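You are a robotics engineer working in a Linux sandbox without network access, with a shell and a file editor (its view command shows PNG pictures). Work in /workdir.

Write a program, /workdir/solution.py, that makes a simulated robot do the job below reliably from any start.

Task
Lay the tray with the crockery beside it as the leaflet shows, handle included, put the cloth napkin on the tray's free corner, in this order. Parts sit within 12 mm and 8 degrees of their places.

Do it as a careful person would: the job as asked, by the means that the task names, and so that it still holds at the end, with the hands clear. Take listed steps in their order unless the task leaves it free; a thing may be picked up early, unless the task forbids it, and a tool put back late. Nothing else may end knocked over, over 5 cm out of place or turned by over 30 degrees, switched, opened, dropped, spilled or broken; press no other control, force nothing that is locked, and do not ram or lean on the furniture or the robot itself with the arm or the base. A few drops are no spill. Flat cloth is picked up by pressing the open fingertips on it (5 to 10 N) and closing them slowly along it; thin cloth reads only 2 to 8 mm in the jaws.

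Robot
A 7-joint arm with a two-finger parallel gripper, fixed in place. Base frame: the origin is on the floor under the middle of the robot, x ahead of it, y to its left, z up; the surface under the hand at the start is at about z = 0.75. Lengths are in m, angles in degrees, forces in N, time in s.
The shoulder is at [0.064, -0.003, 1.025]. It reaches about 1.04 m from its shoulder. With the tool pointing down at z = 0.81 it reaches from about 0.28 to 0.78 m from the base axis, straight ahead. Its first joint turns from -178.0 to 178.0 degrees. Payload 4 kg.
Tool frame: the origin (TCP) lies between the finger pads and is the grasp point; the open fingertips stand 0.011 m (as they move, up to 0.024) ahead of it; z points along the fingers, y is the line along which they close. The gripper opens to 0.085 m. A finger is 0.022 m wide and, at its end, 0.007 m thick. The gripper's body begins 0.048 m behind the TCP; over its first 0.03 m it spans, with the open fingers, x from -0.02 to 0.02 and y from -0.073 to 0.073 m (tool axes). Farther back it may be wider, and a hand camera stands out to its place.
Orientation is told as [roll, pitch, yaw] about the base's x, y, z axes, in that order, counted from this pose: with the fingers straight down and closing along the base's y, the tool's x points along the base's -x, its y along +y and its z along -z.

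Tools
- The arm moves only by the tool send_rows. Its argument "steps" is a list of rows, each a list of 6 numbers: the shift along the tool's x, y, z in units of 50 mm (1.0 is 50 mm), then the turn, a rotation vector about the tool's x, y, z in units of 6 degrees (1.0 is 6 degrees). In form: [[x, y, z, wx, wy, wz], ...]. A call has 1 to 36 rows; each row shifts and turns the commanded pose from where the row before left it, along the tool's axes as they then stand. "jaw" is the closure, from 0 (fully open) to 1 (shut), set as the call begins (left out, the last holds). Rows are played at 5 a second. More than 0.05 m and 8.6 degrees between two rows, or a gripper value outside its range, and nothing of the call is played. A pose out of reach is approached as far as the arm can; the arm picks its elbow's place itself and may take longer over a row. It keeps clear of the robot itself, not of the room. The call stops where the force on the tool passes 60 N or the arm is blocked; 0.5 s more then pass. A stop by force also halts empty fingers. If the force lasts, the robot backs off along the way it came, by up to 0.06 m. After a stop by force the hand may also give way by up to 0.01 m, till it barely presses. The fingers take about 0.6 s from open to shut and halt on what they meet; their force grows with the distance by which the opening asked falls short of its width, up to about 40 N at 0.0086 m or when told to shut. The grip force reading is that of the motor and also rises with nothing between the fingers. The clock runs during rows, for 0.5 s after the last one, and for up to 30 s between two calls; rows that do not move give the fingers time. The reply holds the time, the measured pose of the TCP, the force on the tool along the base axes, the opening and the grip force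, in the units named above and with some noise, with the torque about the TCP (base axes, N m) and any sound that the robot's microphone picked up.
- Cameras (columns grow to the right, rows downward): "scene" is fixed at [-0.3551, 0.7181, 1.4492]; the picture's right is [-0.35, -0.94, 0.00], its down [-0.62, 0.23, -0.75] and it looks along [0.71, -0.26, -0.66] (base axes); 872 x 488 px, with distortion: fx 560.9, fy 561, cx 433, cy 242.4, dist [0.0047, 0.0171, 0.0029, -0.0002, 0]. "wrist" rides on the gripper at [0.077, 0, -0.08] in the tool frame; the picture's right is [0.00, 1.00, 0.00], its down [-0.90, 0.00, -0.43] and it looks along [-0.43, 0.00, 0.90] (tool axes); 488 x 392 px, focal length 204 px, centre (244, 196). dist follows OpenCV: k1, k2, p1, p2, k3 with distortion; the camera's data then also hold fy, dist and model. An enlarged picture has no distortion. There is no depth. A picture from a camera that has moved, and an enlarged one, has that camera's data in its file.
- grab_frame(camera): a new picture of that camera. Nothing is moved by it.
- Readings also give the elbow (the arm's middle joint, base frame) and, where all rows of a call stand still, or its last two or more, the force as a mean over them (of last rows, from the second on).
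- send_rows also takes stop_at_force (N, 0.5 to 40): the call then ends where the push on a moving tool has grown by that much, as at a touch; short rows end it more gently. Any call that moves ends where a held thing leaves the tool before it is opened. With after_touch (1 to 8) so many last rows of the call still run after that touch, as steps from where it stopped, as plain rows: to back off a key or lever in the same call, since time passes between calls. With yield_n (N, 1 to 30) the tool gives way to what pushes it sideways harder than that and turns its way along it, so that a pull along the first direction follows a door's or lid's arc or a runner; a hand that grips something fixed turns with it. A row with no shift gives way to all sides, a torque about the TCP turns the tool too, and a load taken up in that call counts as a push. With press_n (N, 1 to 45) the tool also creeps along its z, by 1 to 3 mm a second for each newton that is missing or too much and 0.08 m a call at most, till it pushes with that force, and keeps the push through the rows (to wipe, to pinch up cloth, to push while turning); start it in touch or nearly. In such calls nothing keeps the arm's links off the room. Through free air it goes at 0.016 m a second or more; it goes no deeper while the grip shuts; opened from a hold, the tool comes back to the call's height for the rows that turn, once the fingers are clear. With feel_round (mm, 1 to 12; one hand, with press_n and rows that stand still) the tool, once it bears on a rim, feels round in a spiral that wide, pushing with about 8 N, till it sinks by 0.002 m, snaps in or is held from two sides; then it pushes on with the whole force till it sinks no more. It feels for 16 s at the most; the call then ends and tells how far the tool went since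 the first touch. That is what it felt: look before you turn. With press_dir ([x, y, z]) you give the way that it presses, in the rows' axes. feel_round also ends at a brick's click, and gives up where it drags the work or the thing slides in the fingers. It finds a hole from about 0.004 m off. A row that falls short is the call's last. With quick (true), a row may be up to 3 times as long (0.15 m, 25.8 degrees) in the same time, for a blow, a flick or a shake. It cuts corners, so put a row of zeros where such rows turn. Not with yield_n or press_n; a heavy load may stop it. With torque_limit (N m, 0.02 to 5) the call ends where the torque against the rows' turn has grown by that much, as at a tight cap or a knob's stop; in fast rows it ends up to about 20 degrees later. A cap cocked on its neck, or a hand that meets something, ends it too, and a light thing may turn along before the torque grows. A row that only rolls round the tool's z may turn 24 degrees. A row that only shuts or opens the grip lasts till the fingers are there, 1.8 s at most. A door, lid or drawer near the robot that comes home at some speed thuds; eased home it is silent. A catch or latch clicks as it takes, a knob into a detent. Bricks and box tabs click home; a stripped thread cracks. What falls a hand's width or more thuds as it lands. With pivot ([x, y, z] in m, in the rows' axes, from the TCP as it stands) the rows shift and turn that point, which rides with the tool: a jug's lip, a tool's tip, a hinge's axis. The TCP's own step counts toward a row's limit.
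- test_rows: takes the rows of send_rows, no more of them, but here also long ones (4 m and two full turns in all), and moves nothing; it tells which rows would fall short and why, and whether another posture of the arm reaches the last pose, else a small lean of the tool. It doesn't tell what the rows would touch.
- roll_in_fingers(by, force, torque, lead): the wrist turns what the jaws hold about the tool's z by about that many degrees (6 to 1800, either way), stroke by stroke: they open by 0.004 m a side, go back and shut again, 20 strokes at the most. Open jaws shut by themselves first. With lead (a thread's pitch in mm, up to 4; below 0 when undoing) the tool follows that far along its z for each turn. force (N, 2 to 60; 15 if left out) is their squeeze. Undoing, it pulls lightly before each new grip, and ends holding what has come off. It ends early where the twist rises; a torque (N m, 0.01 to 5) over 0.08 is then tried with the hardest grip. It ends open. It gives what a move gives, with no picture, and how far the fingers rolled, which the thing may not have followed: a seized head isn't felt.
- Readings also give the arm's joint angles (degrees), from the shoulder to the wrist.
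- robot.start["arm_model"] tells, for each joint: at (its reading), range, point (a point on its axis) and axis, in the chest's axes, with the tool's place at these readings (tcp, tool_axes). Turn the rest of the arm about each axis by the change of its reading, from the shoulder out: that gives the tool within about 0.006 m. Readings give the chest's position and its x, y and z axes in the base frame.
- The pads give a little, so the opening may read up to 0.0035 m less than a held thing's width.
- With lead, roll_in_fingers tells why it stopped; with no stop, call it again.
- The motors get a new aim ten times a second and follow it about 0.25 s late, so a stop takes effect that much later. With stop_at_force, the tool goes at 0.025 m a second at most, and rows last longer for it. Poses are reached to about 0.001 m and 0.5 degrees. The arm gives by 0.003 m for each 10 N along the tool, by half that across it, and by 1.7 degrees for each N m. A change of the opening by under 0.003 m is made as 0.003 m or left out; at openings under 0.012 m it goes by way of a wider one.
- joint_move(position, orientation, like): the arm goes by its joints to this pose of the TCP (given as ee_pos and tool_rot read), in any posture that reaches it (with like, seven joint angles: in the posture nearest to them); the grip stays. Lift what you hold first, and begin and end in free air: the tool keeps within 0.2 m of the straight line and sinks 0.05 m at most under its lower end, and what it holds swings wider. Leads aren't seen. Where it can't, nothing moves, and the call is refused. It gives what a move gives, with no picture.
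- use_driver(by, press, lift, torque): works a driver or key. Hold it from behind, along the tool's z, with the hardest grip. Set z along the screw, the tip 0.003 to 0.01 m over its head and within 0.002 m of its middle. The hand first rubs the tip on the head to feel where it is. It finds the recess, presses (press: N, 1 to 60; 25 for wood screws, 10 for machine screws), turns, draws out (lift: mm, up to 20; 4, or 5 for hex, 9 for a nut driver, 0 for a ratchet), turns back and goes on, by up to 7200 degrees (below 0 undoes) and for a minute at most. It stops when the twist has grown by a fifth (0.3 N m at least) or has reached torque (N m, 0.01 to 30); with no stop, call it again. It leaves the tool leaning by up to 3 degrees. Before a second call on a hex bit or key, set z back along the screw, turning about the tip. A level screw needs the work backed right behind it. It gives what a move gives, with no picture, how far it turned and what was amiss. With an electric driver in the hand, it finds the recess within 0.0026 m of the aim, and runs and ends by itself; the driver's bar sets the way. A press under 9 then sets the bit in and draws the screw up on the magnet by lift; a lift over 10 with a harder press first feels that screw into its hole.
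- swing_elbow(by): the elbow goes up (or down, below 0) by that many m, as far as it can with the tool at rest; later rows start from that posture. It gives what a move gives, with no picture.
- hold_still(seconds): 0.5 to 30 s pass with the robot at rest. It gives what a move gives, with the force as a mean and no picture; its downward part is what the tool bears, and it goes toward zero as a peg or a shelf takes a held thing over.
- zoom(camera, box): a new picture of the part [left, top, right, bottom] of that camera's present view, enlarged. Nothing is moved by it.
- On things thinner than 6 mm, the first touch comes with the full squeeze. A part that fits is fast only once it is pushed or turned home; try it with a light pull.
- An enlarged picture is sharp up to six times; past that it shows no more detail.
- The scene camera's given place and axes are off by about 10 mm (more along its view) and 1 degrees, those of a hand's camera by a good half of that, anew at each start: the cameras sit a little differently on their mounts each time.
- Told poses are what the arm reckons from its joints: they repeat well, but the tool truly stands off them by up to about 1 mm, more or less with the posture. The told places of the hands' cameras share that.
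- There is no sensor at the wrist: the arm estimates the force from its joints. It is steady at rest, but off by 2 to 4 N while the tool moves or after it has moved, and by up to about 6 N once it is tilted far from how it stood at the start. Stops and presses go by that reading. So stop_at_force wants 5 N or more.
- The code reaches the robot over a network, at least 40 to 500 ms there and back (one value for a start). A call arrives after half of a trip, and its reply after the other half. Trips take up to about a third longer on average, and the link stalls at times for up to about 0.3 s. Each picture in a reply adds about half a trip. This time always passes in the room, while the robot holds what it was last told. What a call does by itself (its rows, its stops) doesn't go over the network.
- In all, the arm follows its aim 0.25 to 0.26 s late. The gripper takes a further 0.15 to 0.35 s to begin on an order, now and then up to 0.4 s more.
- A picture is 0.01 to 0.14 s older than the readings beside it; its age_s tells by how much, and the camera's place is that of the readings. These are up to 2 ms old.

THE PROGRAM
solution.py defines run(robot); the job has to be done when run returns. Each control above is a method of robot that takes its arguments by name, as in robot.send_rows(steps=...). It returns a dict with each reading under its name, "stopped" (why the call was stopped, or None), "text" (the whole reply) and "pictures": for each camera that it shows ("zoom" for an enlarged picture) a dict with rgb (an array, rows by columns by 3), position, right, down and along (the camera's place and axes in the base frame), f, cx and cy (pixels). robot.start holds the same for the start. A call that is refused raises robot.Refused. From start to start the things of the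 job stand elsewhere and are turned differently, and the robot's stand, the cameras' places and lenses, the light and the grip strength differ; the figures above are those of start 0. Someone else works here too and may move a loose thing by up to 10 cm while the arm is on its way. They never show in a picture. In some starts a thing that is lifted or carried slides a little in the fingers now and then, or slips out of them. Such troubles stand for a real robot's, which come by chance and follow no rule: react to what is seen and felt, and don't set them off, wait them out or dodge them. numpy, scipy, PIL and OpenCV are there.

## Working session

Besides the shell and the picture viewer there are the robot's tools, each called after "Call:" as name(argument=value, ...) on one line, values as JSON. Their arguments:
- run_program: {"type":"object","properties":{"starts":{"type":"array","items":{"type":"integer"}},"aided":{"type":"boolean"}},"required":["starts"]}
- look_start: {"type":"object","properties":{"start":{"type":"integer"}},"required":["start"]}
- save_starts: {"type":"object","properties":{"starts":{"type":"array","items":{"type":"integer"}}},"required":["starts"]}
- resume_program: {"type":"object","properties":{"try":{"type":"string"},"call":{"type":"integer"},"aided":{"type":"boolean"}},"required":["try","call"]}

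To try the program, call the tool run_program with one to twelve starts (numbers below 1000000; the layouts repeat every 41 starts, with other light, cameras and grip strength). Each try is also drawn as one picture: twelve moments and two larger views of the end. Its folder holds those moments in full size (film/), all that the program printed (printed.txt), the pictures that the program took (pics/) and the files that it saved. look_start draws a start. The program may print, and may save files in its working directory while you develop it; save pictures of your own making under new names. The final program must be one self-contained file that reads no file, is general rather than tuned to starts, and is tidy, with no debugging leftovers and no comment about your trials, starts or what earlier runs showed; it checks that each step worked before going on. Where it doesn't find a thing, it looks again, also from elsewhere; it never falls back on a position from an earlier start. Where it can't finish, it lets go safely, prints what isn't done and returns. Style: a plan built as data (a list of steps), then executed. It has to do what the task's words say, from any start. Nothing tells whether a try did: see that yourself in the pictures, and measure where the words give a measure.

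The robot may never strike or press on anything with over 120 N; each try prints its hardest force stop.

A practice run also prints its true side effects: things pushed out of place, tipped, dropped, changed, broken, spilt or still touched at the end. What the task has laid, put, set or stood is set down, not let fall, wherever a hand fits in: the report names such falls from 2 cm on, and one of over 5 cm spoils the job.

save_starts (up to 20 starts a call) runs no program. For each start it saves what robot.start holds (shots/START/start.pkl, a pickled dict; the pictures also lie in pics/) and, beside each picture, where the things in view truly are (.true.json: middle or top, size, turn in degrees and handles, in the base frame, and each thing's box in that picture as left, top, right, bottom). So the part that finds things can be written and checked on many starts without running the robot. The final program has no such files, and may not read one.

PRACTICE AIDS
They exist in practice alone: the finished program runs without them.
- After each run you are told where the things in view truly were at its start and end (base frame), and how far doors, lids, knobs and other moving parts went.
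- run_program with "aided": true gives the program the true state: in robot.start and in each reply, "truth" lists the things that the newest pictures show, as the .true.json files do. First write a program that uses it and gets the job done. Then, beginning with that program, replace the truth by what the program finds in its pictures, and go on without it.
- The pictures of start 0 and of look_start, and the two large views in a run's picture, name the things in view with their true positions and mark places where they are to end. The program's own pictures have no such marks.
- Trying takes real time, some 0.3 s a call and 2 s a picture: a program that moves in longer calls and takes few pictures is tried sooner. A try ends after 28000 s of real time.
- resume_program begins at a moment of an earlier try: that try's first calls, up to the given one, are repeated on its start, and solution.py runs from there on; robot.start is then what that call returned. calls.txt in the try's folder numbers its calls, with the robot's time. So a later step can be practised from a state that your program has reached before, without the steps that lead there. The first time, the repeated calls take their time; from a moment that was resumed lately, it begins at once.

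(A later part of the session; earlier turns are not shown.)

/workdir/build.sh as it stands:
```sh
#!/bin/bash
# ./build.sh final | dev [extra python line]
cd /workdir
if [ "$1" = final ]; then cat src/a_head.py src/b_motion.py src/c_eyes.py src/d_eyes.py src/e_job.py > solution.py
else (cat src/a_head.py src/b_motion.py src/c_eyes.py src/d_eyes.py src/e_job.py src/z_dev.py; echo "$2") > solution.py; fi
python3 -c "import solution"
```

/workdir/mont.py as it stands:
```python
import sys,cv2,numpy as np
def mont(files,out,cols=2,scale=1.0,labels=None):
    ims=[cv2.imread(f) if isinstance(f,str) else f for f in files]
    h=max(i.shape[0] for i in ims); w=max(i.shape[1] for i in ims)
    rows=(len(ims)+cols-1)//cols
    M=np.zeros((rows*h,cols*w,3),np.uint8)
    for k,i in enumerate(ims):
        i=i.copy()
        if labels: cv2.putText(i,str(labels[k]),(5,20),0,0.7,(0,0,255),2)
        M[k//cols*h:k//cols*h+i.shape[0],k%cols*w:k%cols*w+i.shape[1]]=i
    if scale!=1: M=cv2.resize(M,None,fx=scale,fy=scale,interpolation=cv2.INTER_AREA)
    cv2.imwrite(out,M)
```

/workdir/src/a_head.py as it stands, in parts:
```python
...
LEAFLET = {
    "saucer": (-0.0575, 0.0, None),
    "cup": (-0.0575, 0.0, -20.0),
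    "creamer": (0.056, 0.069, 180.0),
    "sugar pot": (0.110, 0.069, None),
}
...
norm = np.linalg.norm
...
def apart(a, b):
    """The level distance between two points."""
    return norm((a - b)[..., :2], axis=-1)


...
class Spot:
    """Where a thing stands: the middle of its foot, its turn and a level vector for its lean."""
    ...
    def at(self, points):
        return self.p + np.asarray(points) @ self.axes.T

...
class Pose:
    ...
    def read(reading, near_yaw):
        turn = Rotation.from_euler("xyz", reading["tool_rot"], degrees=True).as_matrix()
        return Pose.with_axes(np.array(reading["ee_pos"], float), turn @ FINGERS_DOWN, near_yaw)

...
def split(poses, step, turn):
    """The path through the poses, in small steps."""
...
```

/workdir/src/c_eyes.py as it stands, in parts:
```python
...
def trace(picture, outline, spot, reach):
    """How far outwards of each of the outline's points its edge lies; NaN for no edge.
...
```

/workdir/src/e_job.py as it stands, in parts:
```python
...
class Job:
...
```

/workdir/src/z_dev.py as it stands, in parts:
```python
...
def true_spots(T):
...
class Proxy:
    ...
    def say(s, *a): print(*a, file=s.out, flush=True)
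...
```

Call:
run_program(starts=[101,206,311,416,521,626])

```text
start 101: the program ran to its end; ended at 418 s after 298 calls; force stops 0; side effects: none; picture: runs/028_start101/film.png
truly, at the start (base frame, m): saucer middle [0.559, 0.418, 0.761], turned -47.0 degrees; coffee cup middle [0.158, 0.789, 0.784], turned 80.0 degrees; steel creamer middle [0.061, 0.704, 0.777], turned -31.0 degrees; small sugar pot middle [0.439, 0.288, 0.778], turned -26.0 degrees; cloth napkin middle [0.296, 0.428, 0.752], its own corners [[0.218, 0.436, 0.751], [0.224, 0.422, 0.753], [0.226, 0.428, 0.753], [0.224, 0.431, 0.755]], 28% lying open; tray's free corner top [0.414, 0.508, 0.754], turned -44.0 degrees; wooden tray middle [0.379, 0.589, 0.757], turned -44.0 degrees
truly, at the end (base frame, m): saucer middle [0.342, 0.625, 0.765], turned -47.0 degrees; coffee cup middle [0.349, 0.612, 0.796], turned -66.0 degrees; steel creamer middle [0.471, 0.599, 0.781], turned -45.0 degrees; small sugar pot middle [0.508, 0.56, 0.782], turned -28.0 degrees; cloth napkin middle [0.415, 0.504, 0.758], its own corners [[0.336, 0.505, 0.755], [0.345, 0.496, 0.758], [0.346, 0.502, 0.758], [0.344, 0.507, 0.76]], 27% lying open; tray's free corner top [0.414, 0.508, 0.754], turned -44.0 degrees; wooden tray middle [0.379, 0.589, 0.757], turned -44.0 degrees
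The tray is laid and the napkin lies on its free corner.

start 206: the program ran to its end; ended at 303 s after 250 calls; force stops 0; side effects: none; picture: runs/028_start206/film.png
truly, at the start (base frame, m): saucer middle [0.637, 0.401, 0.761], turned -64.0 degrees; coffee cup middle [0.191, 0.74, 0.784], turned -78.0 degrees; steel creamer middle [0.063, 0.651, 0.777], turned -51.0 degrees; small sugar pot middle [0.453, 0.276, 0.778], turned -81.0 degrees; cloth napkin middle [0.332, 0.393, 0.752], its own corners [[0.253, 0.401, 0.751], [0.26, 0.387, 0.753], [0.261, 0.392, 0.753], [0.259, 0.396, 0.755]], 28% lying open; tray's free corner top [0.449, 0.472, 0.754], turned -44.0 degrees; wooden tray middle [0.414, 0.554, 0.757], turned -44.0 degrees
truly, at the end (base frame, m): saucer middle [0.371, 0.596, 0.765], turned -49.0 degrees; coffee cup middle [0.378, 0.584, 0.796], turned -65.0 degrees; steel creamer middle [0.505, 0.565, 0.781], turned -44.0 degrees; small sugar pot middle [0.542, 0.527, 0.782], turned -81.0 degrees; cloth napkin middle [0.455, 0.474, 0.762], its own corners [[0.392, 0.468, 0.755], [0.39, 0.47, 0.757], [0.391, 0.477, 0.757], [0.386, 0.476, 0.758]], 24% lying open; tray's free corner top [0.449, 0.472, 0.754], turned -44.0 degrees; wooden tray middle [0.414, 0.554, 0.757], turned -44.0 degrees
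The tray is laid and the napkin lies on its free corner.

start 311: the program ran to its end; ended at 336 s after 219 calls; force stops 0; side effects: none; picture: runs/028_start311/film.png
truly, at the start (base frame, m): saucer middle [0.575, 0.353, 0.761], turned -45.0 degrees; coffee cup middle [0.189, 0.712, 0.784], turned 43.0 degrees; steel creamer middle [0.093, 0.642, 0.777], turned -37.0 degrees; small sugar pot middle [0.467, 0.229, 0.778], turned -77.0 degrees; cloth napkin middle [0.332, 0.393, 0.752], its own corners [[0.253, 0.401, 0.751], [0.26, 0.387, 0.753], [0.261, 0.392, 0.753], [0.259, 0.396, 0.755]], 28% lying open; tray's free corner top [0.449, 0.472, 0.754], turned -44.0 degrees
truly, at the end (base frame, m): saucer middle [0.376, 0.593, 0.765], turned -45.0 degrees; coffee cup middle [0.384, 0.579, 0.796], turned -64.0 degrees; steel creamer middle [0.504, 0.562, 0.781], turned -45.0 degrees; small sugar pot middle [0.542, 0.524, 0.782], turned -78.0 degrees; cloth napkin middle [0.445, 0.467, 0.759], its own corners [[0.368, 0.469, 0.755], [0.378, 0.461, 0.757], [0.379, 0.467, 0.758], [0.376, 0.469, 0.759]], 26% lying open; tray's free corner top [0.449, 0.472, 0.754], turned -44.0 degrees; wooden tray middle [0.414, 0.554, 0.757], turned -44.0 degrees
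The tray is laid and the napkin lies on its free corner.

start 416: the program ran to its end; ended at 279 s after 228 calls; force stops 0; side effects: none; picture: runs/028_start416/film.png
truly, at the start (base frame, m): saucer middle [0.612, 0.29, 0.761], turned -45.0 degrees; coffee cup middle [0.303, 0.654, 0.784], turned 73.0 degrees; steel creamer middle [0.138, 0.564, 0.777], turned -32.0 degrees; small sugar pot middle [0.477, 0.174, 0.778], turned -52.0 degrees; cloth napkin middle [0.402, 0.322, 0.752], its own corners [[0.324, 0.33, 0.751], [0.331, 0.316, 0.753], [0.332, 0.322, 0.753], [0.33, 0.325, 0.755]], 28% lying open; tray's free corner top [0.52, 0.402, 0.754], turned -44.0 degrees; wooden tray middle [0.485, 0.483, 0.757], turned -44.0 degrees
truly, at the end (base frame, m): saucer middle [0.444, 0.525, 0.765], turned -29.0 degrees; coffee cup middle [0.451, 0.513, 0.796], turned -66.0 degrees; steel creamer middle [0.575, 0.492, 0.781], turned -44.0 degrees; small sugar pot middle [0.613, 0.456, 0.782], turned -52.0 degrees; cloth napkin middle [0.52, 0.397, 0.758], its own corners [[0.443, 0.399, 0.755], [0.449, 0.39, 0.758], [0.45, 0.394, 0.758], [0.448, 0.399, 0.76]], 27% lying open; tray's free corner top [0.52, 0.402, 0.754], turned -44.0 degrees; wooden tray middle [0.485, 0.483, 0.757], turned -44.0 degrees
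The tray is laid and the napkin lies on its free corner.

start 521: the program ran to its end; ended at 325 s after 268 calls; force stops 0; side effects: none; picture: runs/028_start521/film.png
truly, at the start (base frame, m): saucer middle [0.54, 0.326, 0.761], turned -44.0 degrees; coffee cup middle [0.216, 0.742, 0.784], turned 116.0 degrees; steel creamer middle [0.041, 0.661, 0.777], turned -32.0 degrees; small sugar pot middle [0.447, 0.205, 0.778], turned -42.0 degrees; cloth napkin middle [0.332, 0.393, 0.752], its own corners [[0.253, 0.401, 0.751], [0.26, 0.387, 0.753], [0.261, 0.392, 0.753], [0.259, 0.396, 0.755]], 28% lying open; tray's free corner top [0.449, 0.472, 0.754], turned -44.0 degrees; wooden tray middle [0.414, 0.554, 0.757], turned -44.0 degrees
truly, at the end (base frame, m): saucer middle [0.377, 0.591, 0.765], turned -44.0 degrees; coffee cup middle [0.383, 0.577, 0.796], turned -64.0 degrees; steel creamer middle [0.503, 0.562, 0.781], turned -44.0 degrees; small sugar pot middle [0.542, 0.525, 0.782], turned -41.0 degrees; cloth napkin middle [0.452, 0.472, 0.758], its own corners [[0.373, 0.475, 0.756], [0.381, 0.465, 0.76], [0.383, 0.471, 0.761], [0.382, 0.474, 0.761]], 26% lying open; tray's free corner top [0.449, 0.472, 0.754], turned -44.0 degrees; wooden tray middle [0.414, 0.554, 0.757], turned -44.0 degrees
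The tray is laid and the napkin lies on its free corner.

start 626: the program ran to its end; ended at 328 s after 237 calls; force stops 0; side effects: none; picture: runs/028_start626/film.png
truly, at the start (base frame, m): saucer middle [0.578, 0.387, 0.761], turned -41.0 degrees; coffee cup middle [0.256, 0.774, 0.784], turned 2.0 degrees; steel creamer middle [0.136, 0.711, 0.777], turned -70.0 degrees; small sugar pot middle [0.447, 0.29, 0.778], turned -37.0 degrees; cloth napkin middle [0.367, 0.428, 0.752], its own corners [[0.289, 0.436, 0.751], [0.295, 0.422, 0.753], [0.297, 0.428, 0.753], [0.294, 0.431, 0.755]], 28% lying open; tray's free corner top [0.485, 0.508, 0.754], turned -44.0 degrees; wooden tray middle [0.449, 0.589, 0.757], turned -44.0 degrees
truly, at the end (base frame, m): saucer middle [0.412, 0.627, 0.765], turned -26.0 degrees; coffee cup middle [0.421, 0.615, 0.796], turned -62.0 degrees; steel creamer middle [0.539, 0.599, 0.781], turned -44.0 degrees; small sugar pot middle [0.578, 0.562, 0.782], turned -37.0 degrees; cloth napkin middle [0.487, 0.508, 0.758], its own corners [[0.411, 0.51, 0.755], [0.416, 0.501, 0.758], [0.418, 0.508, 0.76], [0.418, 0.513, 0.761]], 27% lying open; tray's free corner top [0.485, 0.508, 0.754], turned -44.0 degrees; wooden tray middle [0.45, 0.589, 0.757], turned -44.0 degrees
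The tray is laid and the napkin lies on its free corner.
```

```bash
cd /workdir && cat > ends.py <<'E'
import numpy as np,sys
def wrap(a,p=360): return (a+p/2)%p-p/2
def u(a): return np.array([np.cos(np.radians(a)),np.sin(np.radians(a))])
for l in sys.stdin:
    v=[float(x) for x in l.split()]
    if not v: continue
    st,sx,sy,cx,cy,cw,kx,ky,kw,px,py,nx,ny,fx,fy,tx,ty,tw=v; tw-=0.2; t=np.array([tx,ty])
    def off(p,xy): return 1000*np.linalg.norm(np.array(p)-t-u(tw)*xy[0]-u(tw+90)*xy[1])
    print('%d saucer %.1f cup %.1f/%.0f° creamer %.1f/%.0f° pot %.1f napkin %.1f'%(st,off((sx,sy),(-0.0575,0)),off((cx,cy)-0.0145*u(cw),(-0.0575,0)),wrap(cw-tw+20),off((kx,ky),(0.056,0.069)),wrap(kw-tw),off((px,py),(0.110,0.069)),1000*np.hypot(nx-fx,ny-fy)))
E
python3 ends.py <<'E'
101 .342 .625 .349 .612 -66 .471 .599 -45 .508 .56 .415 .504 .414 .508 .379 .589 -44
206 .371 .596 .378 .584 -65 .505 .565 -44 .542 .527 .455 .474 .449 .472 .414 .554 -44
311 .376 .593 .384 .579 -64 .504 .562 -45 .542 .524 .445 .467 .449 .472 .414 .554 -44
416 .444 .525 .451 .513 -66 .575 .492 -44 .613 .456 .52 .397 .52 .402 .485 .483 -44
521 .377 .591 .383 .577 -64 .503 .562 -44 .542 .525 .452 .472 .449 .472 .414 .554 -44
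626 .412 .627 .421 .615 -62 .539 .599 -44 .578 .562 .487 .508 .485 .508 .45 .589 -44
E
python3 - <<'E'
import cv2,glob
from mont import mont
ims=[];lab=[]
for d in sorted(glob.glob('runs/028_*')):
    f=sorted(glob.glob(d+'/pics/*_zoom.png')); ims.append(cv2.resize(cv2.imread(f[-1]),(380,330))); lab.append(d[5:])
mont(ims,'tmp/a.png',cols=3,scale=1.0,labels=lab)
E
```

```text
101 saucer 5.9 cup 6.6/-2° creamer 3.8/-1° pot 2.7 napkin 4.1
206 saucer 2.6 cup 3.2/-1° creamer 2.8/0° pot 1.1 napkin 6.3
311 saucer 3.4 cup 5.3/0° creamer 3.0/-1° pot 3.0 napkin 6.4
416 saucer 1.9 cup 3.4/-2° creamer 2.3/0° pot 1.1 napkin 5.0
521 saucer 5.2 cup 5.6/0° creamer 2.5/0° pot 2.1 napkin 3.0
626 saucer 3.8 cup 5.6/2° creamer 0.9/0° pot 1.1 napkin 2.0
```

View /workdir/tmp/a.png

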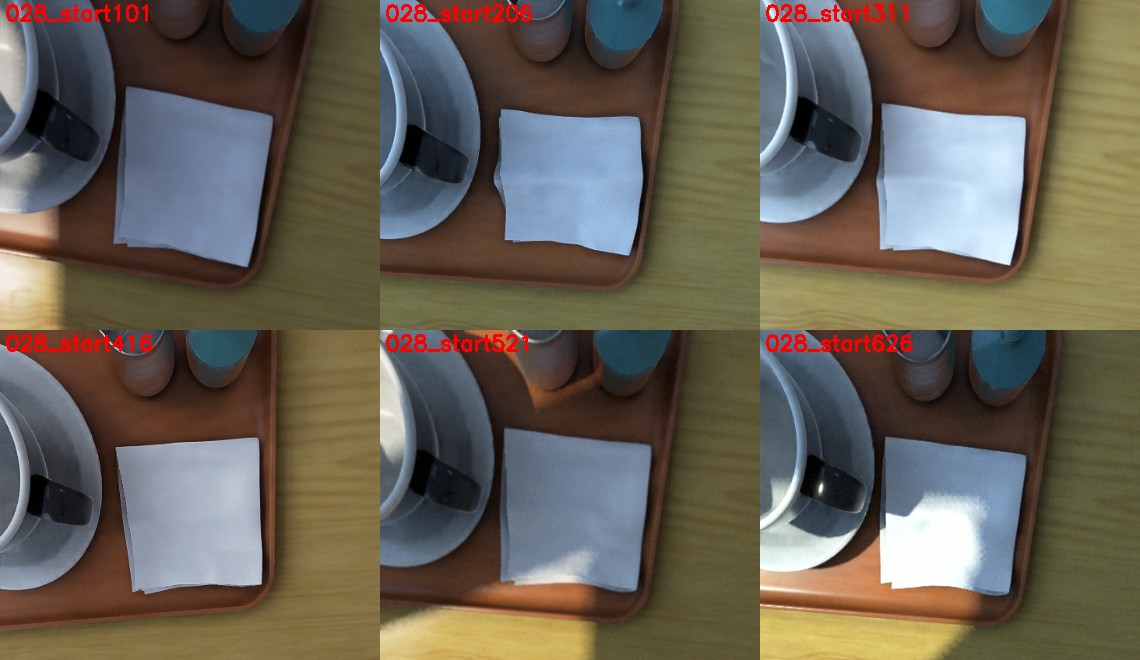

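View /workdir/runs/028_start206/film.png

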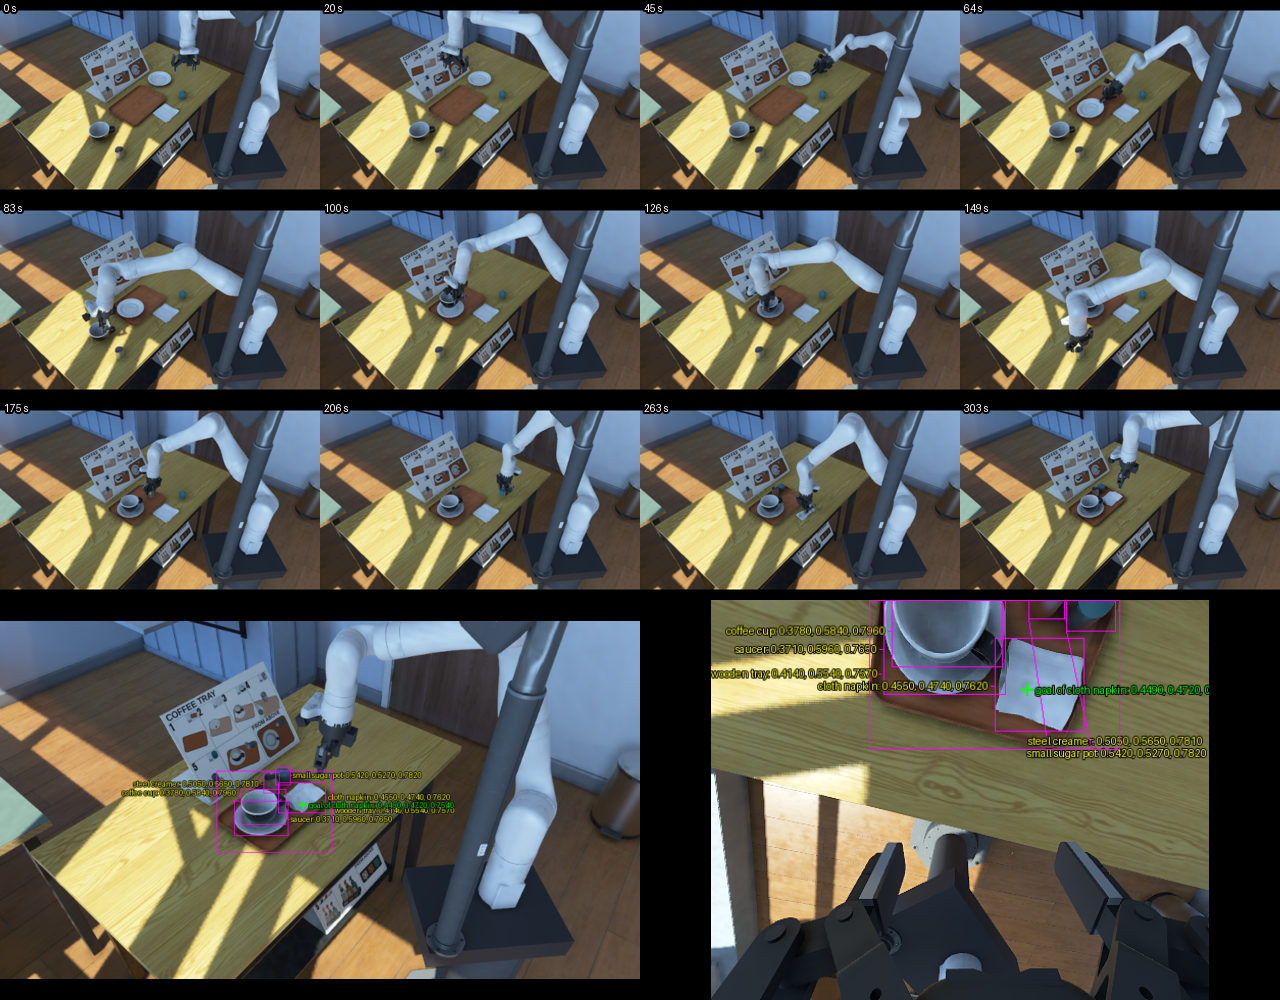

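```bash
cd /workdir && for d in runs/02[0357]_*; do echo -n "${d:5} "; grep -E "^FIND (saucer)" $d/trace.txt | sed -E 's/.*err ([0-9.]+) mm .* off ([0-9.]+) mm.*tray.*err ([0-9.]+) mm.*/\2(e\1,t\3)/' | tr '\n' ' '; echo; done; python3 - <<'E'
import re,glob,numpy as np
def u(a): return np.array([np.cos(np.radians(a)),np.sin(np.radians(a))])
for d in sorted(glob.glob('/workdir/runs/02[0357]_*')):
    T=open(d+'/trace.txt').read().split('\n'); out=[]
    lean=None
    for i,l in enumerate(T):
        m=re.match(r"PICK \('saucer', True, 'lean', (\[.*?\])",l)
        if m: lean=np.array(eval(m[1]))[:2]
        m=re.match(r"CARRY \('saucer', (np.)?True_?, 'turn (-?\d+)",l)
        if m:
            turn=float(m[2]); way=np.degrees(np.arctan2(lean[1],lean[0]))+turn
            f=next(x for x in T[i:] if x.startswith('FIND saucer')); q=re.findall(r'\[(.*?)\] (-?[\d.]+)',f)
            p=np.array(eval(q[0][0]))[:2]; t=np.array(eval(q[1][0]))[:2]; w=float(q[1][1]); e=p-(t-0.0575*u(w))
            out.append('lean %.0f along %.1f across %.1f'%(np.linalg.norm(lean),e@u(way)*1000,e@u(way+90)*1000))
    print(d[-12:],out)
E
```

```text
020_start14 323.1(e0.6,t0.3) 1.6(e0.4,t0.3) 1.7(e1.0,t0.3) 1.8(e0.9,t0.3) 
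020_start22 322.3(e1.1,t1.7) 1.4(e1.1,t1.7) 1.6(e0.9,t1.7) 1.6(e0.9,t1.7) 
020_start28 312.5(e1.1,t1.1) 1.0(e0.8,t1.1) 1.2(e0.5,t1.1) 1.0(e0.9,t1.1) 
020_start40 322.2(e1.4,t2.4) 2.8(e2.1,t2.4) 2.8(e2.0,t2.0) 
020_start8 324.0(e0.5,t1.9) 330.8(e0.6,t1.9) 192.2(e2.9,t1.9) 192.2(e2.8,t1.9) 192.3(e3.0,t1.9) 192.1(e2.7,t1.9) 192.1(e2.7,t1.9) 192.1(e2.8,t1.9) 
020_start9 321.5(e1.2,t2.6) 0.6(e0.6,t2.6) 0.8(e0.4,t2.6) 0.7(e0.5,t2.6) 
023_start14 323.0(e0.7,t0.4) 1.6(e0.8,t0.4) 
023_start22 322.2(e1.0,t1.7) 1.7(e0.8,t1.7) 1.4(e1.0,t1.7) 1.7(e0.9,t1.7) 
023_start31 318.5(e2.0,t2.5) 2.5(e1.4,t2.5) 2.7(e1.2,t2.5) 2.6(e1.1,t2.5) 
023_start40 322.3(e1.6,t2.4) 2.6(e1.4,t2.4) 2.5(e1.2,t2.0) 2.3(e1.2,t2.0) 
023_start5 328.2(e0.7,t1.3) 3.0(e1.0,t1.3) 2.9(e1.0,t1.3) 3.0(e1.0,t1.3) 
023_start8 324.3(e0.5,t2.0) 2.5(e0.3,t2.0) 2.3(e0.2,t2.0) 2.4(e0.1,t2.0) 
025_start13 323.5(e2.1,t0.3) 6.4(e1.6,t0.3) 1.6(e1.5,t0.3) 
025_start14 323.0(e0.7,t0.3) 2.7(e0.2,t0.3) 2.8(e0.3,t0.3) 2.7(e0.1,t0.3) 
025_start8 324.1(e0.3,t2.1) 1.5(e0.6,t2.1) 1.5(e0.6,t2.1) 1.6(e0.7,t2.1) 
027_start43 322.5(e1.9,t2.7) 1.2(e2.3,t2.7) 
027_start47 286.4(e1.3,t1.8) 1.2(e1.5,t1.8) 
027_start52 295.2(e2.5,t2.6) 2.7(e2.0,t2.6) 
027_start58 325.5(e0.4,t1.5) 1.0(e0.8,t1.5) 
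/020_start14 ['lean 56 along -1.5 across -0.5']
/020_start22 ['lean 56 along -0.4 across -1.3']
/020_start28 ['lean 56 along 0.2 across -1.0']
/020_start40 ['lean 56 along -2.6 across -0.9']
s/020_start8 []
s/020_start9 ['lean 56 along 0.0 across -0.7']
/023_start14 ['lean 56 along 1.6 across -0.1']
/023_start22 ['lean 56 along 0.5 across -1.5']
/023_start31 ['lean 56 along -1.0 across -2.2']
/023_start40 ['lean 56 along -2.2 across -1.2']
s/023_start5 ['lean 56 along -2.7 across -1.3']
s/023_start8 ['lean 56 along -1.2 across -2.2']
/025_start13 ['lean 56 along 5.7 across -2.8', 'lean 56 along 1.4 across -0.5']
/025_start14 ['lean 56 along -2.5 across -1.0']
s/025_start8 ['lean 56 along 0.4 across -1.4']
/027_start43 ['lean 56 along -1.2 across 0.2']
/027_start47 ['lean 56 along -0.1 across 1.1']
/027_start52 ['lean 56 along 2.7 across 0.1']
/027_start58 ['lean 56 along -0.0 across -1.1']
```

```bash
cd /workdir && sed -i 's/^SNUG, PASSABLE = .*/SNUG, PASSABLE = (0.0035, 3.5), (0.0075, 6.0)/' src/a_head.py && cat >> src/z_dev.py <<'E'
def _verdict(robot):
    T = true_spots(robot.T); tray = Spot(T['tray'].p, T['tray'].yaw - 0.2); out = []
    for n, (x, y, w) in LEAFLET.items():
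        out.append('%s %.1f' % (n[:3], apart(T[n].p, tray.at((x, y, 0))) * 1000) + ('' if w is None else '/%.0f' % wrap(T[n].yaw - tray.yaw - w)) + ('' if robot.T[n.split()[-1]]['tilt'] < 2 else ' TILT'))
    robot.say('VERDICT', *out, 'nap %.1f' % (apart(T['napkin'].p, np.array(robot.T['corner']['top'])) * 1000), robot.T['napkin']['lies_open'])
_withdraw = Job.withdraw
def _w(self, a):
    _withdraw(self, a)
    if self.arm.robot.T: _verdict(self.arm.robot)
Job.withdraw = _w
E
./build.sh dev; python3 -c "
print([s%41 for s in (101,206,311,416,521,626)])
print([1025+41*(k%5)+k for k in range(41)])"
```

```text
[19, 1, 24, 6, 29, 11]
[1025, 1067, 1109, 1151, 1193, 1030, 1072, 1114, 1156, 1198, 1035, 1077, 1119, 1161, 1203, 1040, 1082, 1124, 1166, 1208, 1045, 1087, 1129, 1171, 1213, 1050, 1092, 1134, 1176, 1218, 1055, 1097, 1139, 1181, 1223, 1060, 1102, 1144, 1186, 1228, 1065]
```

Call:
run_program(starts=[1025,1109,1151,1193,1030,1114,1156,1198,1035,1119,1161,1203], aided=true)

```text
start 1025: the program ran to its end; ended at 343 s after 271 calls; force stops 0; side effects: none; picture: runs/029_start1025/film.png
truly, at the start (base frame, m): saucer middle [0.508, 0.349, 0.761], turned 141.0 degrees; coffee cup middle [0.166, 0.761, 0.784], turned -50.0 degrees; steel creamer middle [0.07, 0.696, 0.777], turned -31.0 degrees; small sugar pot middle [0.385, 0.28, 0.778], turned -24.0 degrees; cloth napkin middle [0.296, 0.428, 0.752], its own corners [[0.218, 0.436, 0.751], [0.224, 0.422, 0.753], [0.226, 0.428, 0.753], [0.224, 0.431, 0.755]], 28% lying open; tray's free corner top [0.414, 0.508, 0.754], turned -44.0 degrees
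truly, at the end (base frame, m): saucer middle [0.338, 0.629, 0.765], turned 141.0 degrees; coffee cup middle [0.346, 0.614, 0.796], turned -65.0 degrees; steel creamer middle [0.469, 0.599, 0.781], turned -44.0 degrees; small sugar pot middle [0.508, 0.562, 0.782], turned -23.0 degrees; cloth napkin middle [0.414, 0.505, 0.758], its own corners [[0.337, 0.507, 0.756], [0.343, 0.498, 0.758], [0.344, 0.502, 0.758], [0.342, 0.506, 0.76]], 27% lying open; tray's free corner top [0.414, 0.508, 0.754], turned -44.0 degrees; wooden tray middle [0.379, 0.589, 0.757], turned -44.0 degrees
The tray is laid and the napkin lies on its free corner.

start 1109: the program ran to its end; ended at 313 s after 236 calls; force stops 0; side effects: none; picture: runs/029_start1109/film.png
truly, at the start (base frame, m): saucer middle [0.582, 0.343, 0.761], turned 133.0 degrees; coffee cup middle [0.188, 0.741, 0.784], turned 27.0 degrees; steel creamer middle [0.077, 0.67, 0.777], turned -60.0 degrees; small sugar pot middle [0.432, 0.266, 0.778], turned -37.0 degrees; cloth napkin middle [0.332, 0.393, 0.752], its own corners [[0.253, 0.401, 0.751], [0.26, 0.387, 0.753], [0.262, 0.392, 0.753], [0.259, 0.396, 0.755]], 28% lying open; tray's free corner top [0.45, 0.472, 0.754], turned -44.0 degrees; wooden tray middle [0.414, 0.554, 0.757], turned -44.0 degrees
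truly, at the end (base frame, m): saucer middle [0.377, 0.593, 0.765], turned 148.0 degrees; coffee cup middle [0.383, 0.58, 0.796], turned -64.0 degrees; steel creamer middle [0.506, 0.564, 0.781], turned -44.0 degrees; small sugar pot middle [0.541, 0.527, 0.782], turned -36.0 degrees; cloth napkin middle [0.453, 0.472, 0.757], its own corners [[0.373, 0.475, 0.755], [0.382, 0.465, 0.758], [0.384, 0.472, 0.758], [0.384, 0.476, 0.76]], 27% lying open; tray's free corner top [0.45, 0.472, 0.754], turned -44.0 degrees; wooden tray middle [0.414, 0.554, 0.757], turned -44.0 degrees
The tray is laid and the napkin lies on its free corner.

start 1151: the program ran to its end; ended at 302 s after 239 calls; force stops 0; side effects: none; picture: runs/029_start1151/film.png
truly, at the start (base frame, m): saucer middle [0.64, 0.261, 0.761], turned -55.0 degrees; coffee cup middle [0.306, 0.668, 0.784], turned -101.0 degrees; steel creamer middle [0.174, 0.593, 0.777], turned -76.0 degrees; small sugar pot middle [0.514, 0.165, 0.778], turned -62.0 degrees; cloth napkin middle [0.403, 0.322, 0.752], its own corners [[0.324, 0.33, 0.751], [0.331, 0.316, 0.753], [0.332, 0.322, 0.753], [0.33, 0.325, 0.755]], 28% lying open; tray's free corner top [0.52, 0.401, 0.754], turned -44.0 degrees
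truly, at the end (base frame, m): saucer middle [0.447, 0.521, 0.765], turned -40.0 degrees; coffee cup middle [0.452, 0.508, 0.796], turned -63.0 degrees; steel creamer middle [0.575, 0.493, 0.781], turned -45.0 degrees; small sugar pot middle [0.613, 0.456, 0.782], turned -61.0 degrees; cloth napkin middle [0.523, 0.401, 0.758], its own corners [[0.446, 0.401, 0.755], [0.452, 0.392, 0.76], [0.455, 0.4, 0.76], [0.456, 0.406, 0.761]], 26% lying open; tray's free corner top [0.52, 0.402, 0.754], turned -44.0 degrees; wooden tray middle [0.485, 0.483, 0.757], turned -44.0 degrees
The tray is laid and the napkin lies on its free corner.

start 1193: the program ran to its end; ended at 312 s after 221 calls; force stops 0; side effects: none; picture: runs/029_start1193/film.png
truly, at the start (base frame, m): saucer middle [0.616, 0.283, 0.761], turned -39.0 degrees; coffee cup middle [0.305, 0.685, 0.784], turned -29.0 degrees; steel creamer middle [0.115, 0.576, 0.777], turned -47.0 degrees; small sugar pot middle [0.534, 0.173, 0.778], turned -28.0 degrees; cloth napkin middle [0.402, 0.322, 0.752], its own corners [[0.324, 0.33, 0.751], [0.331, 0.316, 0.753], [0.332, 0.322, 0.753], [0.33, 0.325, 0.755]], 28% lying open; tray's free corner top [0.52, 0.402, 0.754], turned -44.0 degrees
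truly, at the end (base frame, m): saucer middle [0.445, 0.523, 0.765], turned -24.0 degrees; coffee cup middle [0.451, 0.509, 0.796], turned -65.0 degrees; steel creamer middle [0.575, 0.494, 0.781], turned -46.0 degrees; small sugar pot middle [0.614, 0.455, 0.782], turned -28.0 degrees; cloth napkin middle [0.522, 0.399, 0.757], its own corners [[0.444, 0.405, 0.756], [0.451, 0.392, 0.758], [0.452, 0.395, 0.758], [0.45, 0.399, 0.76]], 27% lying open; tray's free corner top [0.52, 0.402, 0.754], turned -44.0 degrees; wooden tray middle [0.485, 0.483, 0.757], turned -44.0 degrees; leaflet middle [0.678, 0.62, 0.883], turned -46.0 degrees
The tray is laid and the napkin lies on its free corner.

start 1030: the program ran to its end; ended at 371 s after 219 calls; force stops 0; side effects: none; picture: runs/029_start1030/film.png
truly, at the start (base frame, m): saucer middle [0.656, 0.21, 0.761], turned 138.0 degrees; coffee cup middle [0.316, 0.595, 0.784], turned -128.0 degrees; steel creamer middle [0.181, 0.54, 0.777], turned -30.0 degrees; small sugar pot middle [0.557, 0.13, 0.778], turned -28.0 degrees; cloth napkin middle [0.438, 0.287, 0.752], its own corners [[0.359, 0.295, 0.751], [0.366, 0.281, 0.753], [0.367, 0.286, 0.753], [0.365, 0.29, 0.755]], 28% lying open; tray's free corner top [0.556, 0.366, 0.754], turned -44.0 degrees
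truly, at the end (base frame, m): saucer middle [0.48, 0.489, 0.765], turned 168.0 degrees; coffee cup middle [0.485, 0.474, 0.796], turned -65.0 degrees; steel creamer middle [0.61, 0.459, 0.781], turned -44.0 degrees; small sugar pot middle [0.65, 0.42, 0.782], turned -28.0 degrees; cloth napkin middle [0.556, 0.362, 0.759], its own corners [[0.486, 0.355, 0.755], [0.487, 0.35, 0.756], [0.488, 0.357, 0.757], [0.485, 0.36, 0.758]], 26% lying open; tray's free corner top [0.556, 0.366, 0.754], turned -44.0 degrees; wooden tray middle [0.52, 0.448, 0.757], turned -44.0 degrees
The tray is laid and the napkin lies on its free corner.

start 1114: the program ran to its end; ended at 471 s after 273 calls; force stops 0; side effects: none; picture: runs/029_start1114/film.png
truly, at the start (base frame, m): saucer middle [0.613, 0.336, 0.761], turned -54.0 degrees; coffee cup middle [0.301, 0.767, 0.784], turned 58.0 degrees; steel creamer middle [0.167, 0.647, 0.777], turned -48.0 degrees; small sugar pot middle [0.525, 0.243, 0.778], turned -49.0 degrees; cloth napkin middle [0.402, 0.393, 0.752], its own corners [[0.324, 0.401, 0.751], [0.331, 0.387, 0.753], [0.332, 0.392, 0.753], [0.33, 0.396, 0.755]], 28% lying open; tray's free corner top [0.52, 0.472, 0.754], turned -44.0 degrees; wooden tray middle [0.485, 0.554, 0.757], turned -44.0 degrees
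truly, at the end (base frame, m): saucer middle [0.446, 0.593, 0.765], turned -39.0 degrees; coffee cup middle [0.455, 0.582, 0.796], turned -61.0 degrees; steel creamer middle [0.576, 0.564, 0.781], turned -45.0 degrees; small sugar pot middle [0.611, 0.527, 0.782], turned -48.0 degrees; cloth napkin middle [0.521, 0.473, 0.759], its own corners [[0.446, 0.481, 0.755], [0.455, 0.473, 0.758], [0.457, 0.479, 0.758], [0.454, 0.48, 0.759]], 24% lying open; tray's free corner top [0.52, 0.472, 0.754], turned -44.0 degrees; wooden tray middle [0.485, 0.554, 0.757], turned -44.0 degrees
The tray is laid and the napkin lies on its free corner.

start 1156: the program ran to its end; ended at 355 s after 235 calls; force stops 0; side effects: none; picture: runs/029_start1156/film.png
truly, at the start (base frame, m): saucer middle [0.551, 0.384, 0.761], turned -46.0 degrees; coffee cup middle [0.118, 0.733, 0.784], turned 175.0 degrees; steel creamer middle [0.014, 0.645, 0.777], turned -42.0 degrees; small sugar pot middle [0.363, 0.243, 0.778], turned -69.0 degrees; cloth napkin middle [0.261, 0.393, 0.752], its own corners [[0.183, 0.401, 0.751], [0.189, 0.387, 0.753], [0.191, 0.392, 0.753], [0.188, 0.396, 0.755]], 28% lying open; tray's free corner top [0.379, 0.472, 0.754], turned -44.0 degrees
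truly, at the end (base frame, m): saucer middle [0.304, 0.595, 0.765], turned -46.0 degrees; coffee cup middle [0.307, 0.582, 0.796], turned -66.0 degrees; steel creamer middle [0.433, 0.564, 0.781], turned -45.0 degrees; small sugar pot middle [0.473, 0.526, 0.782], turned -55.0 degrees; cloth napkin middle [0.383, 0.47, 0.758], its own corners [[0.304, 0.474, 0.755], [0.312, 0.462, 0.758], [0.314, 0.468, 0.758], [0.312, 0.472, 0.76]], 27% lying open; tray's free corner top [0.379, 0.472, 0.754], turned -44.0 degrees; wooden tray middle [0.344, 0.554, 0.757], turned -44.0 degrees
The tray is laid and the napkin lies on its free corner.

start 1198: the program ran to its end; ended at 334 s after 223 calls; force stops 0; side effects: none; picture: runs/029_start1198/film.png
truly, at the start (base frame, m): saucer middle [0.505, 0.343, 0.761], turned 37.0 degrees; coffee cup middle [0.138, 0.736, 0.784], turned -95.0 degrees; steel creamer middle [0.013, 0.626, 0.777], turned -28.0 degrees; small sugar pot middle [0.362, 0.229, 0.778], turned -68.0 degrees; cloth napkin middle [0.261, 0.393, 0.752], its own corners [[0.183, 0.401, 0.751], [0.189, 0.387, 0.753], [0.191, 0.392, 0.753], [0.188, 0.396, 0.755]], 28% lying open; tray's free corner top [0.379, 0.472, 0.754], turned -44.0 degrees
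truly, at the end (base frame, m): saucer middle [0.306, 0.594, 0.765], turned 38.0 degrees; coffee cup middle [0.313, 0.581, 0.796], turned -65.0 degrees; steel creamer middle [0.433, 0.563, 0.781], turned -46.0 degrees; small sugar pot middle [0.47, 0.525, 0.782], turned -54.0 degrees; cloth napkin middle [0.379, 0.47, 0.757], its own corners [[0.299, 0.474, 0.756], [0.308, 0.462, 0.759], [0.31, 0.468, 0.758], [0.308, 0.472, 0.76]], 27% lying open; tray's free corner top [0.379, 0.472, 0.754], turned -44.0 degrees; wooden tray middle [0.343, 0.554, 0.757], turned -44.0 degrees
The tray is laid and the napkin lies on its free corner.

start 1035: the program ran to its end; ended at 366 s after 235 calls; force stops 0; side effects: none; picture: runs/029_start1035/film.png
truly, at the start (base frame, m): saucer middle [0.553, 0.261, 0.761], turned -33.0 degrees; coffee cup middle [0.16, 0.627, 0.784], turned 153.0 degrees; steel creamer middle [0.018, 0.531, 0.777], turned -32.0 degrees; small sugar pot middle [0.442, 0.142, 0.778], turned -18.0 degrees; cloth napkin middle [0.296, 0.287, 0.752], its own corners [[0.218, 0.295, 0.751], [0.225, 0.281, 0.753], [0.226, 0.286, 0.753], [0.224, 0.29, 0.755]], 28% lying open; tray's free corner top [0.414, 0.366, 0.754], turned -44.0 degrees; wooden tray middle [0.379, 0.448, 0.757], turned -44.0 degrees
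truly, at the end (base frame, m): saucer middle [0.341, 0.487, 0.765], turned -32.0 degrees; coffee cup middle [0.346, 0.473, 0.796], turned -66.0 degrees; steel creamer middle [0.469, 0.458, 0.781], turned -44.0 degrees; small sugar pot middle [0.509, 0.42, 0.782], turned -4.0 degrees; cloth napkin middle [0.418, 0.365, 0.758], its own corners [[0.34, 0.367, 0.756], [0.348, 0.358, 0.759], [0.35, 0.366, 0.76], [0.348, 0.37, 0.762]], 27% lying open; tray's free corner top [0.414, 0.366, 0.754], turned -44.0 degrees; wooden tray middle [0.379, 0.448, 0.757], turned -44.0 degrees
The tray is laid and the napkin lies on its free corner.

start 1119: the program ran to its end; ended at 334 s after 262 calls; force stops 0; side effects: none; picture: runs/029_start1119/film.png
truly, at the start (base frame, m): saucer middle [0.569, 0.343, 0.761], turned -59.0 degrees; coffee cup middle [0.2, 0.757, 0.784], turned 104.0 degrees; steel creamer middle [0.112, 0.654, 0.777], turned -55.0 degrees; small sugar pot middle [0.419, 0.257, 0.778], turned -32.0 degrees; cloth napkin middle [0.332, 0.393, 0.752], its own corners [[0.253, 0.401, 0.751], [0.26, 0.387, 0.753], [0.261, 0.392, 0.753], [0.259, 0.396, 0.755]], 28% lying open; tray's free corner top [0.449, 0.472, 0.754], turned -44.0 degrees; wooden tray middle [0.414, 0.554, 0.757], turned -44.0 degrees
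truly, at the end (base frame, m): saucer middle [0.376, 0.593, 0.765], turned -58.0 degrees; coffee cup middle [0.383, 0.578, 0.796], turned -65.0 degrees; steel creamer middle [0.503, 0.563, 0.781], turned -43.0 degrees; small sugar pot middle [0.542, 0.526, 0.782], turned -32.0 degrees; cloth napkin middle [0.45, 0.47, 0.757], its own corners [[0.371, 0.473, 0.755], [0.38, 0.462, 0.757], [0.382, 0.469, 0.758], [0.38, 0.472, 0.76]], 27% lying open; tray's free corner top [0.449, 0.472, 0.754], turned -44.0 degrees; wooden tray middle [0.414, 0.554, 0.757], turned -44.0 degrees
The tray is laid and the napkin lies on its free corner.

start 1161: the program ran to its end; ended at 82 s after 48 calls; force stops 0; side effects: none; picture: runs/029_start1161/film.png
truly, at the start (base frame, m): saucer middle [0.683, 0.302, 0.761], turned 129.0 degrees; coffee cup middle [0.281, 0.704, 0.784], turned 86.0 degrees; steel creamer middle [0.149, 0.553, 0.777], turned -53.0 degrees; small sugar pot middle [0.502, 0.209, 0.778], turned -61.0 degrees; cloth napkin middle [0.403, 0.322, 0.752], its own corners [[0.324, 0.33, 0.751], [0.331, 0.316, 0.753], [0.332, 0.322, 0.753], [0.33, 0.325, 0.755]], 28% lying open; tray's free corner top [0.52, 0.401, 0.754], turned -44.0 degrees
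truly, at the end (base frame, m): saucer middle [0.477, 0.54, 0.761], turned 131.0 degrees; coffee cup middle [0.174, 0.815, 0.786], turned 73.0 degrees; steel creamer middle [0.149, 0.553, 0.777], turned -53.0 degrees; small sugar pot middle [0.502, 0.209, 0.778], turned -61.0 degrees; cloth napkin middle [0.403, 0.322, 0.752], its own corners [[0.324, 0.33, 0.751], [0.331, 0.316, 0.753], [0.332, 0.322, 0.753], [0.33, 0.325, 0.755]], 28% lying open; tray's free corner top [0.341, 0.608, 0.754], turned -41.0 degrees; leaflet middle [0.72, 0.594, 0.883], turned -41.0 degrees
Stopped: the tray is no longer to be seen.
Not done: lay saucer
Not done: lay cup
Not done: lay creamer
Not done: lay sugar pot
Not done: check saucer, cup, creamer, sugar pot
Not done: lay napkin
Not done: check saucer, cup, creamer, sugar pot, napkin
Not done: withdraw hand

start 1203: the program ran to its end; ended at 258 s after 219 calls; force stops 0; side effects: none; picture: runs/029_start1203/film.png
truly, at the start (base frame, m): saucer middle [0.744, 0.294, 0.761], turned -25.0 degrees; coffee cup middle [0.349, 0.636, 0.784], turned 53.0 degrees; steel creamer middle [0.219, 0.573, 0.777], turned -24.0 degrees; small sugar pot middle [0.594, 0.161, 0.778], turned -31.0 degrees; cloth napkin middle [0.473, 0.322, 0.752], its own corners [[0.395, 0.33, 0.751], [0.401, 0.316, 0.753], [0.403, 0.322, 0.753], [0.4, 0.325, 0.755]], 28% lying open; tray's free corner top [0.591, 0.402, 0.754], turned -44.0 degrees
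truly, at the end (base frame, m): saucer middle [0.515, 0.523, 0.765], turned 5.0 degrees; coffee cup middle [0.522, 0.511, 0.796], turned -64.0 degrees; steel creamer middle [0.646, 0.494, 0.781], turned -44.0 degrees; small sugar pot middle [0.684, 0.457, 0.782], turned -31.0 degrees; cloth napkin middle [0.594, 0.402, 0.761], its own corners [[0.522, 0.415, 0.756], [0.531, 0.405, 0.757], [0.531, 0.407, 0.758], [0.528, 0.41, 0.758]], 23% lying open; tray's free corner top [0.591, 0.402, 0.754], turned -44.0 degrees; wooden tray middle [0.556, 0.483, 0.757], turned -44.0 degrees; leaflet middle [0.693, 0.672, 0.883], turned -46.0 degrees
The tray is laid and the napkin lies on its free corner.
```

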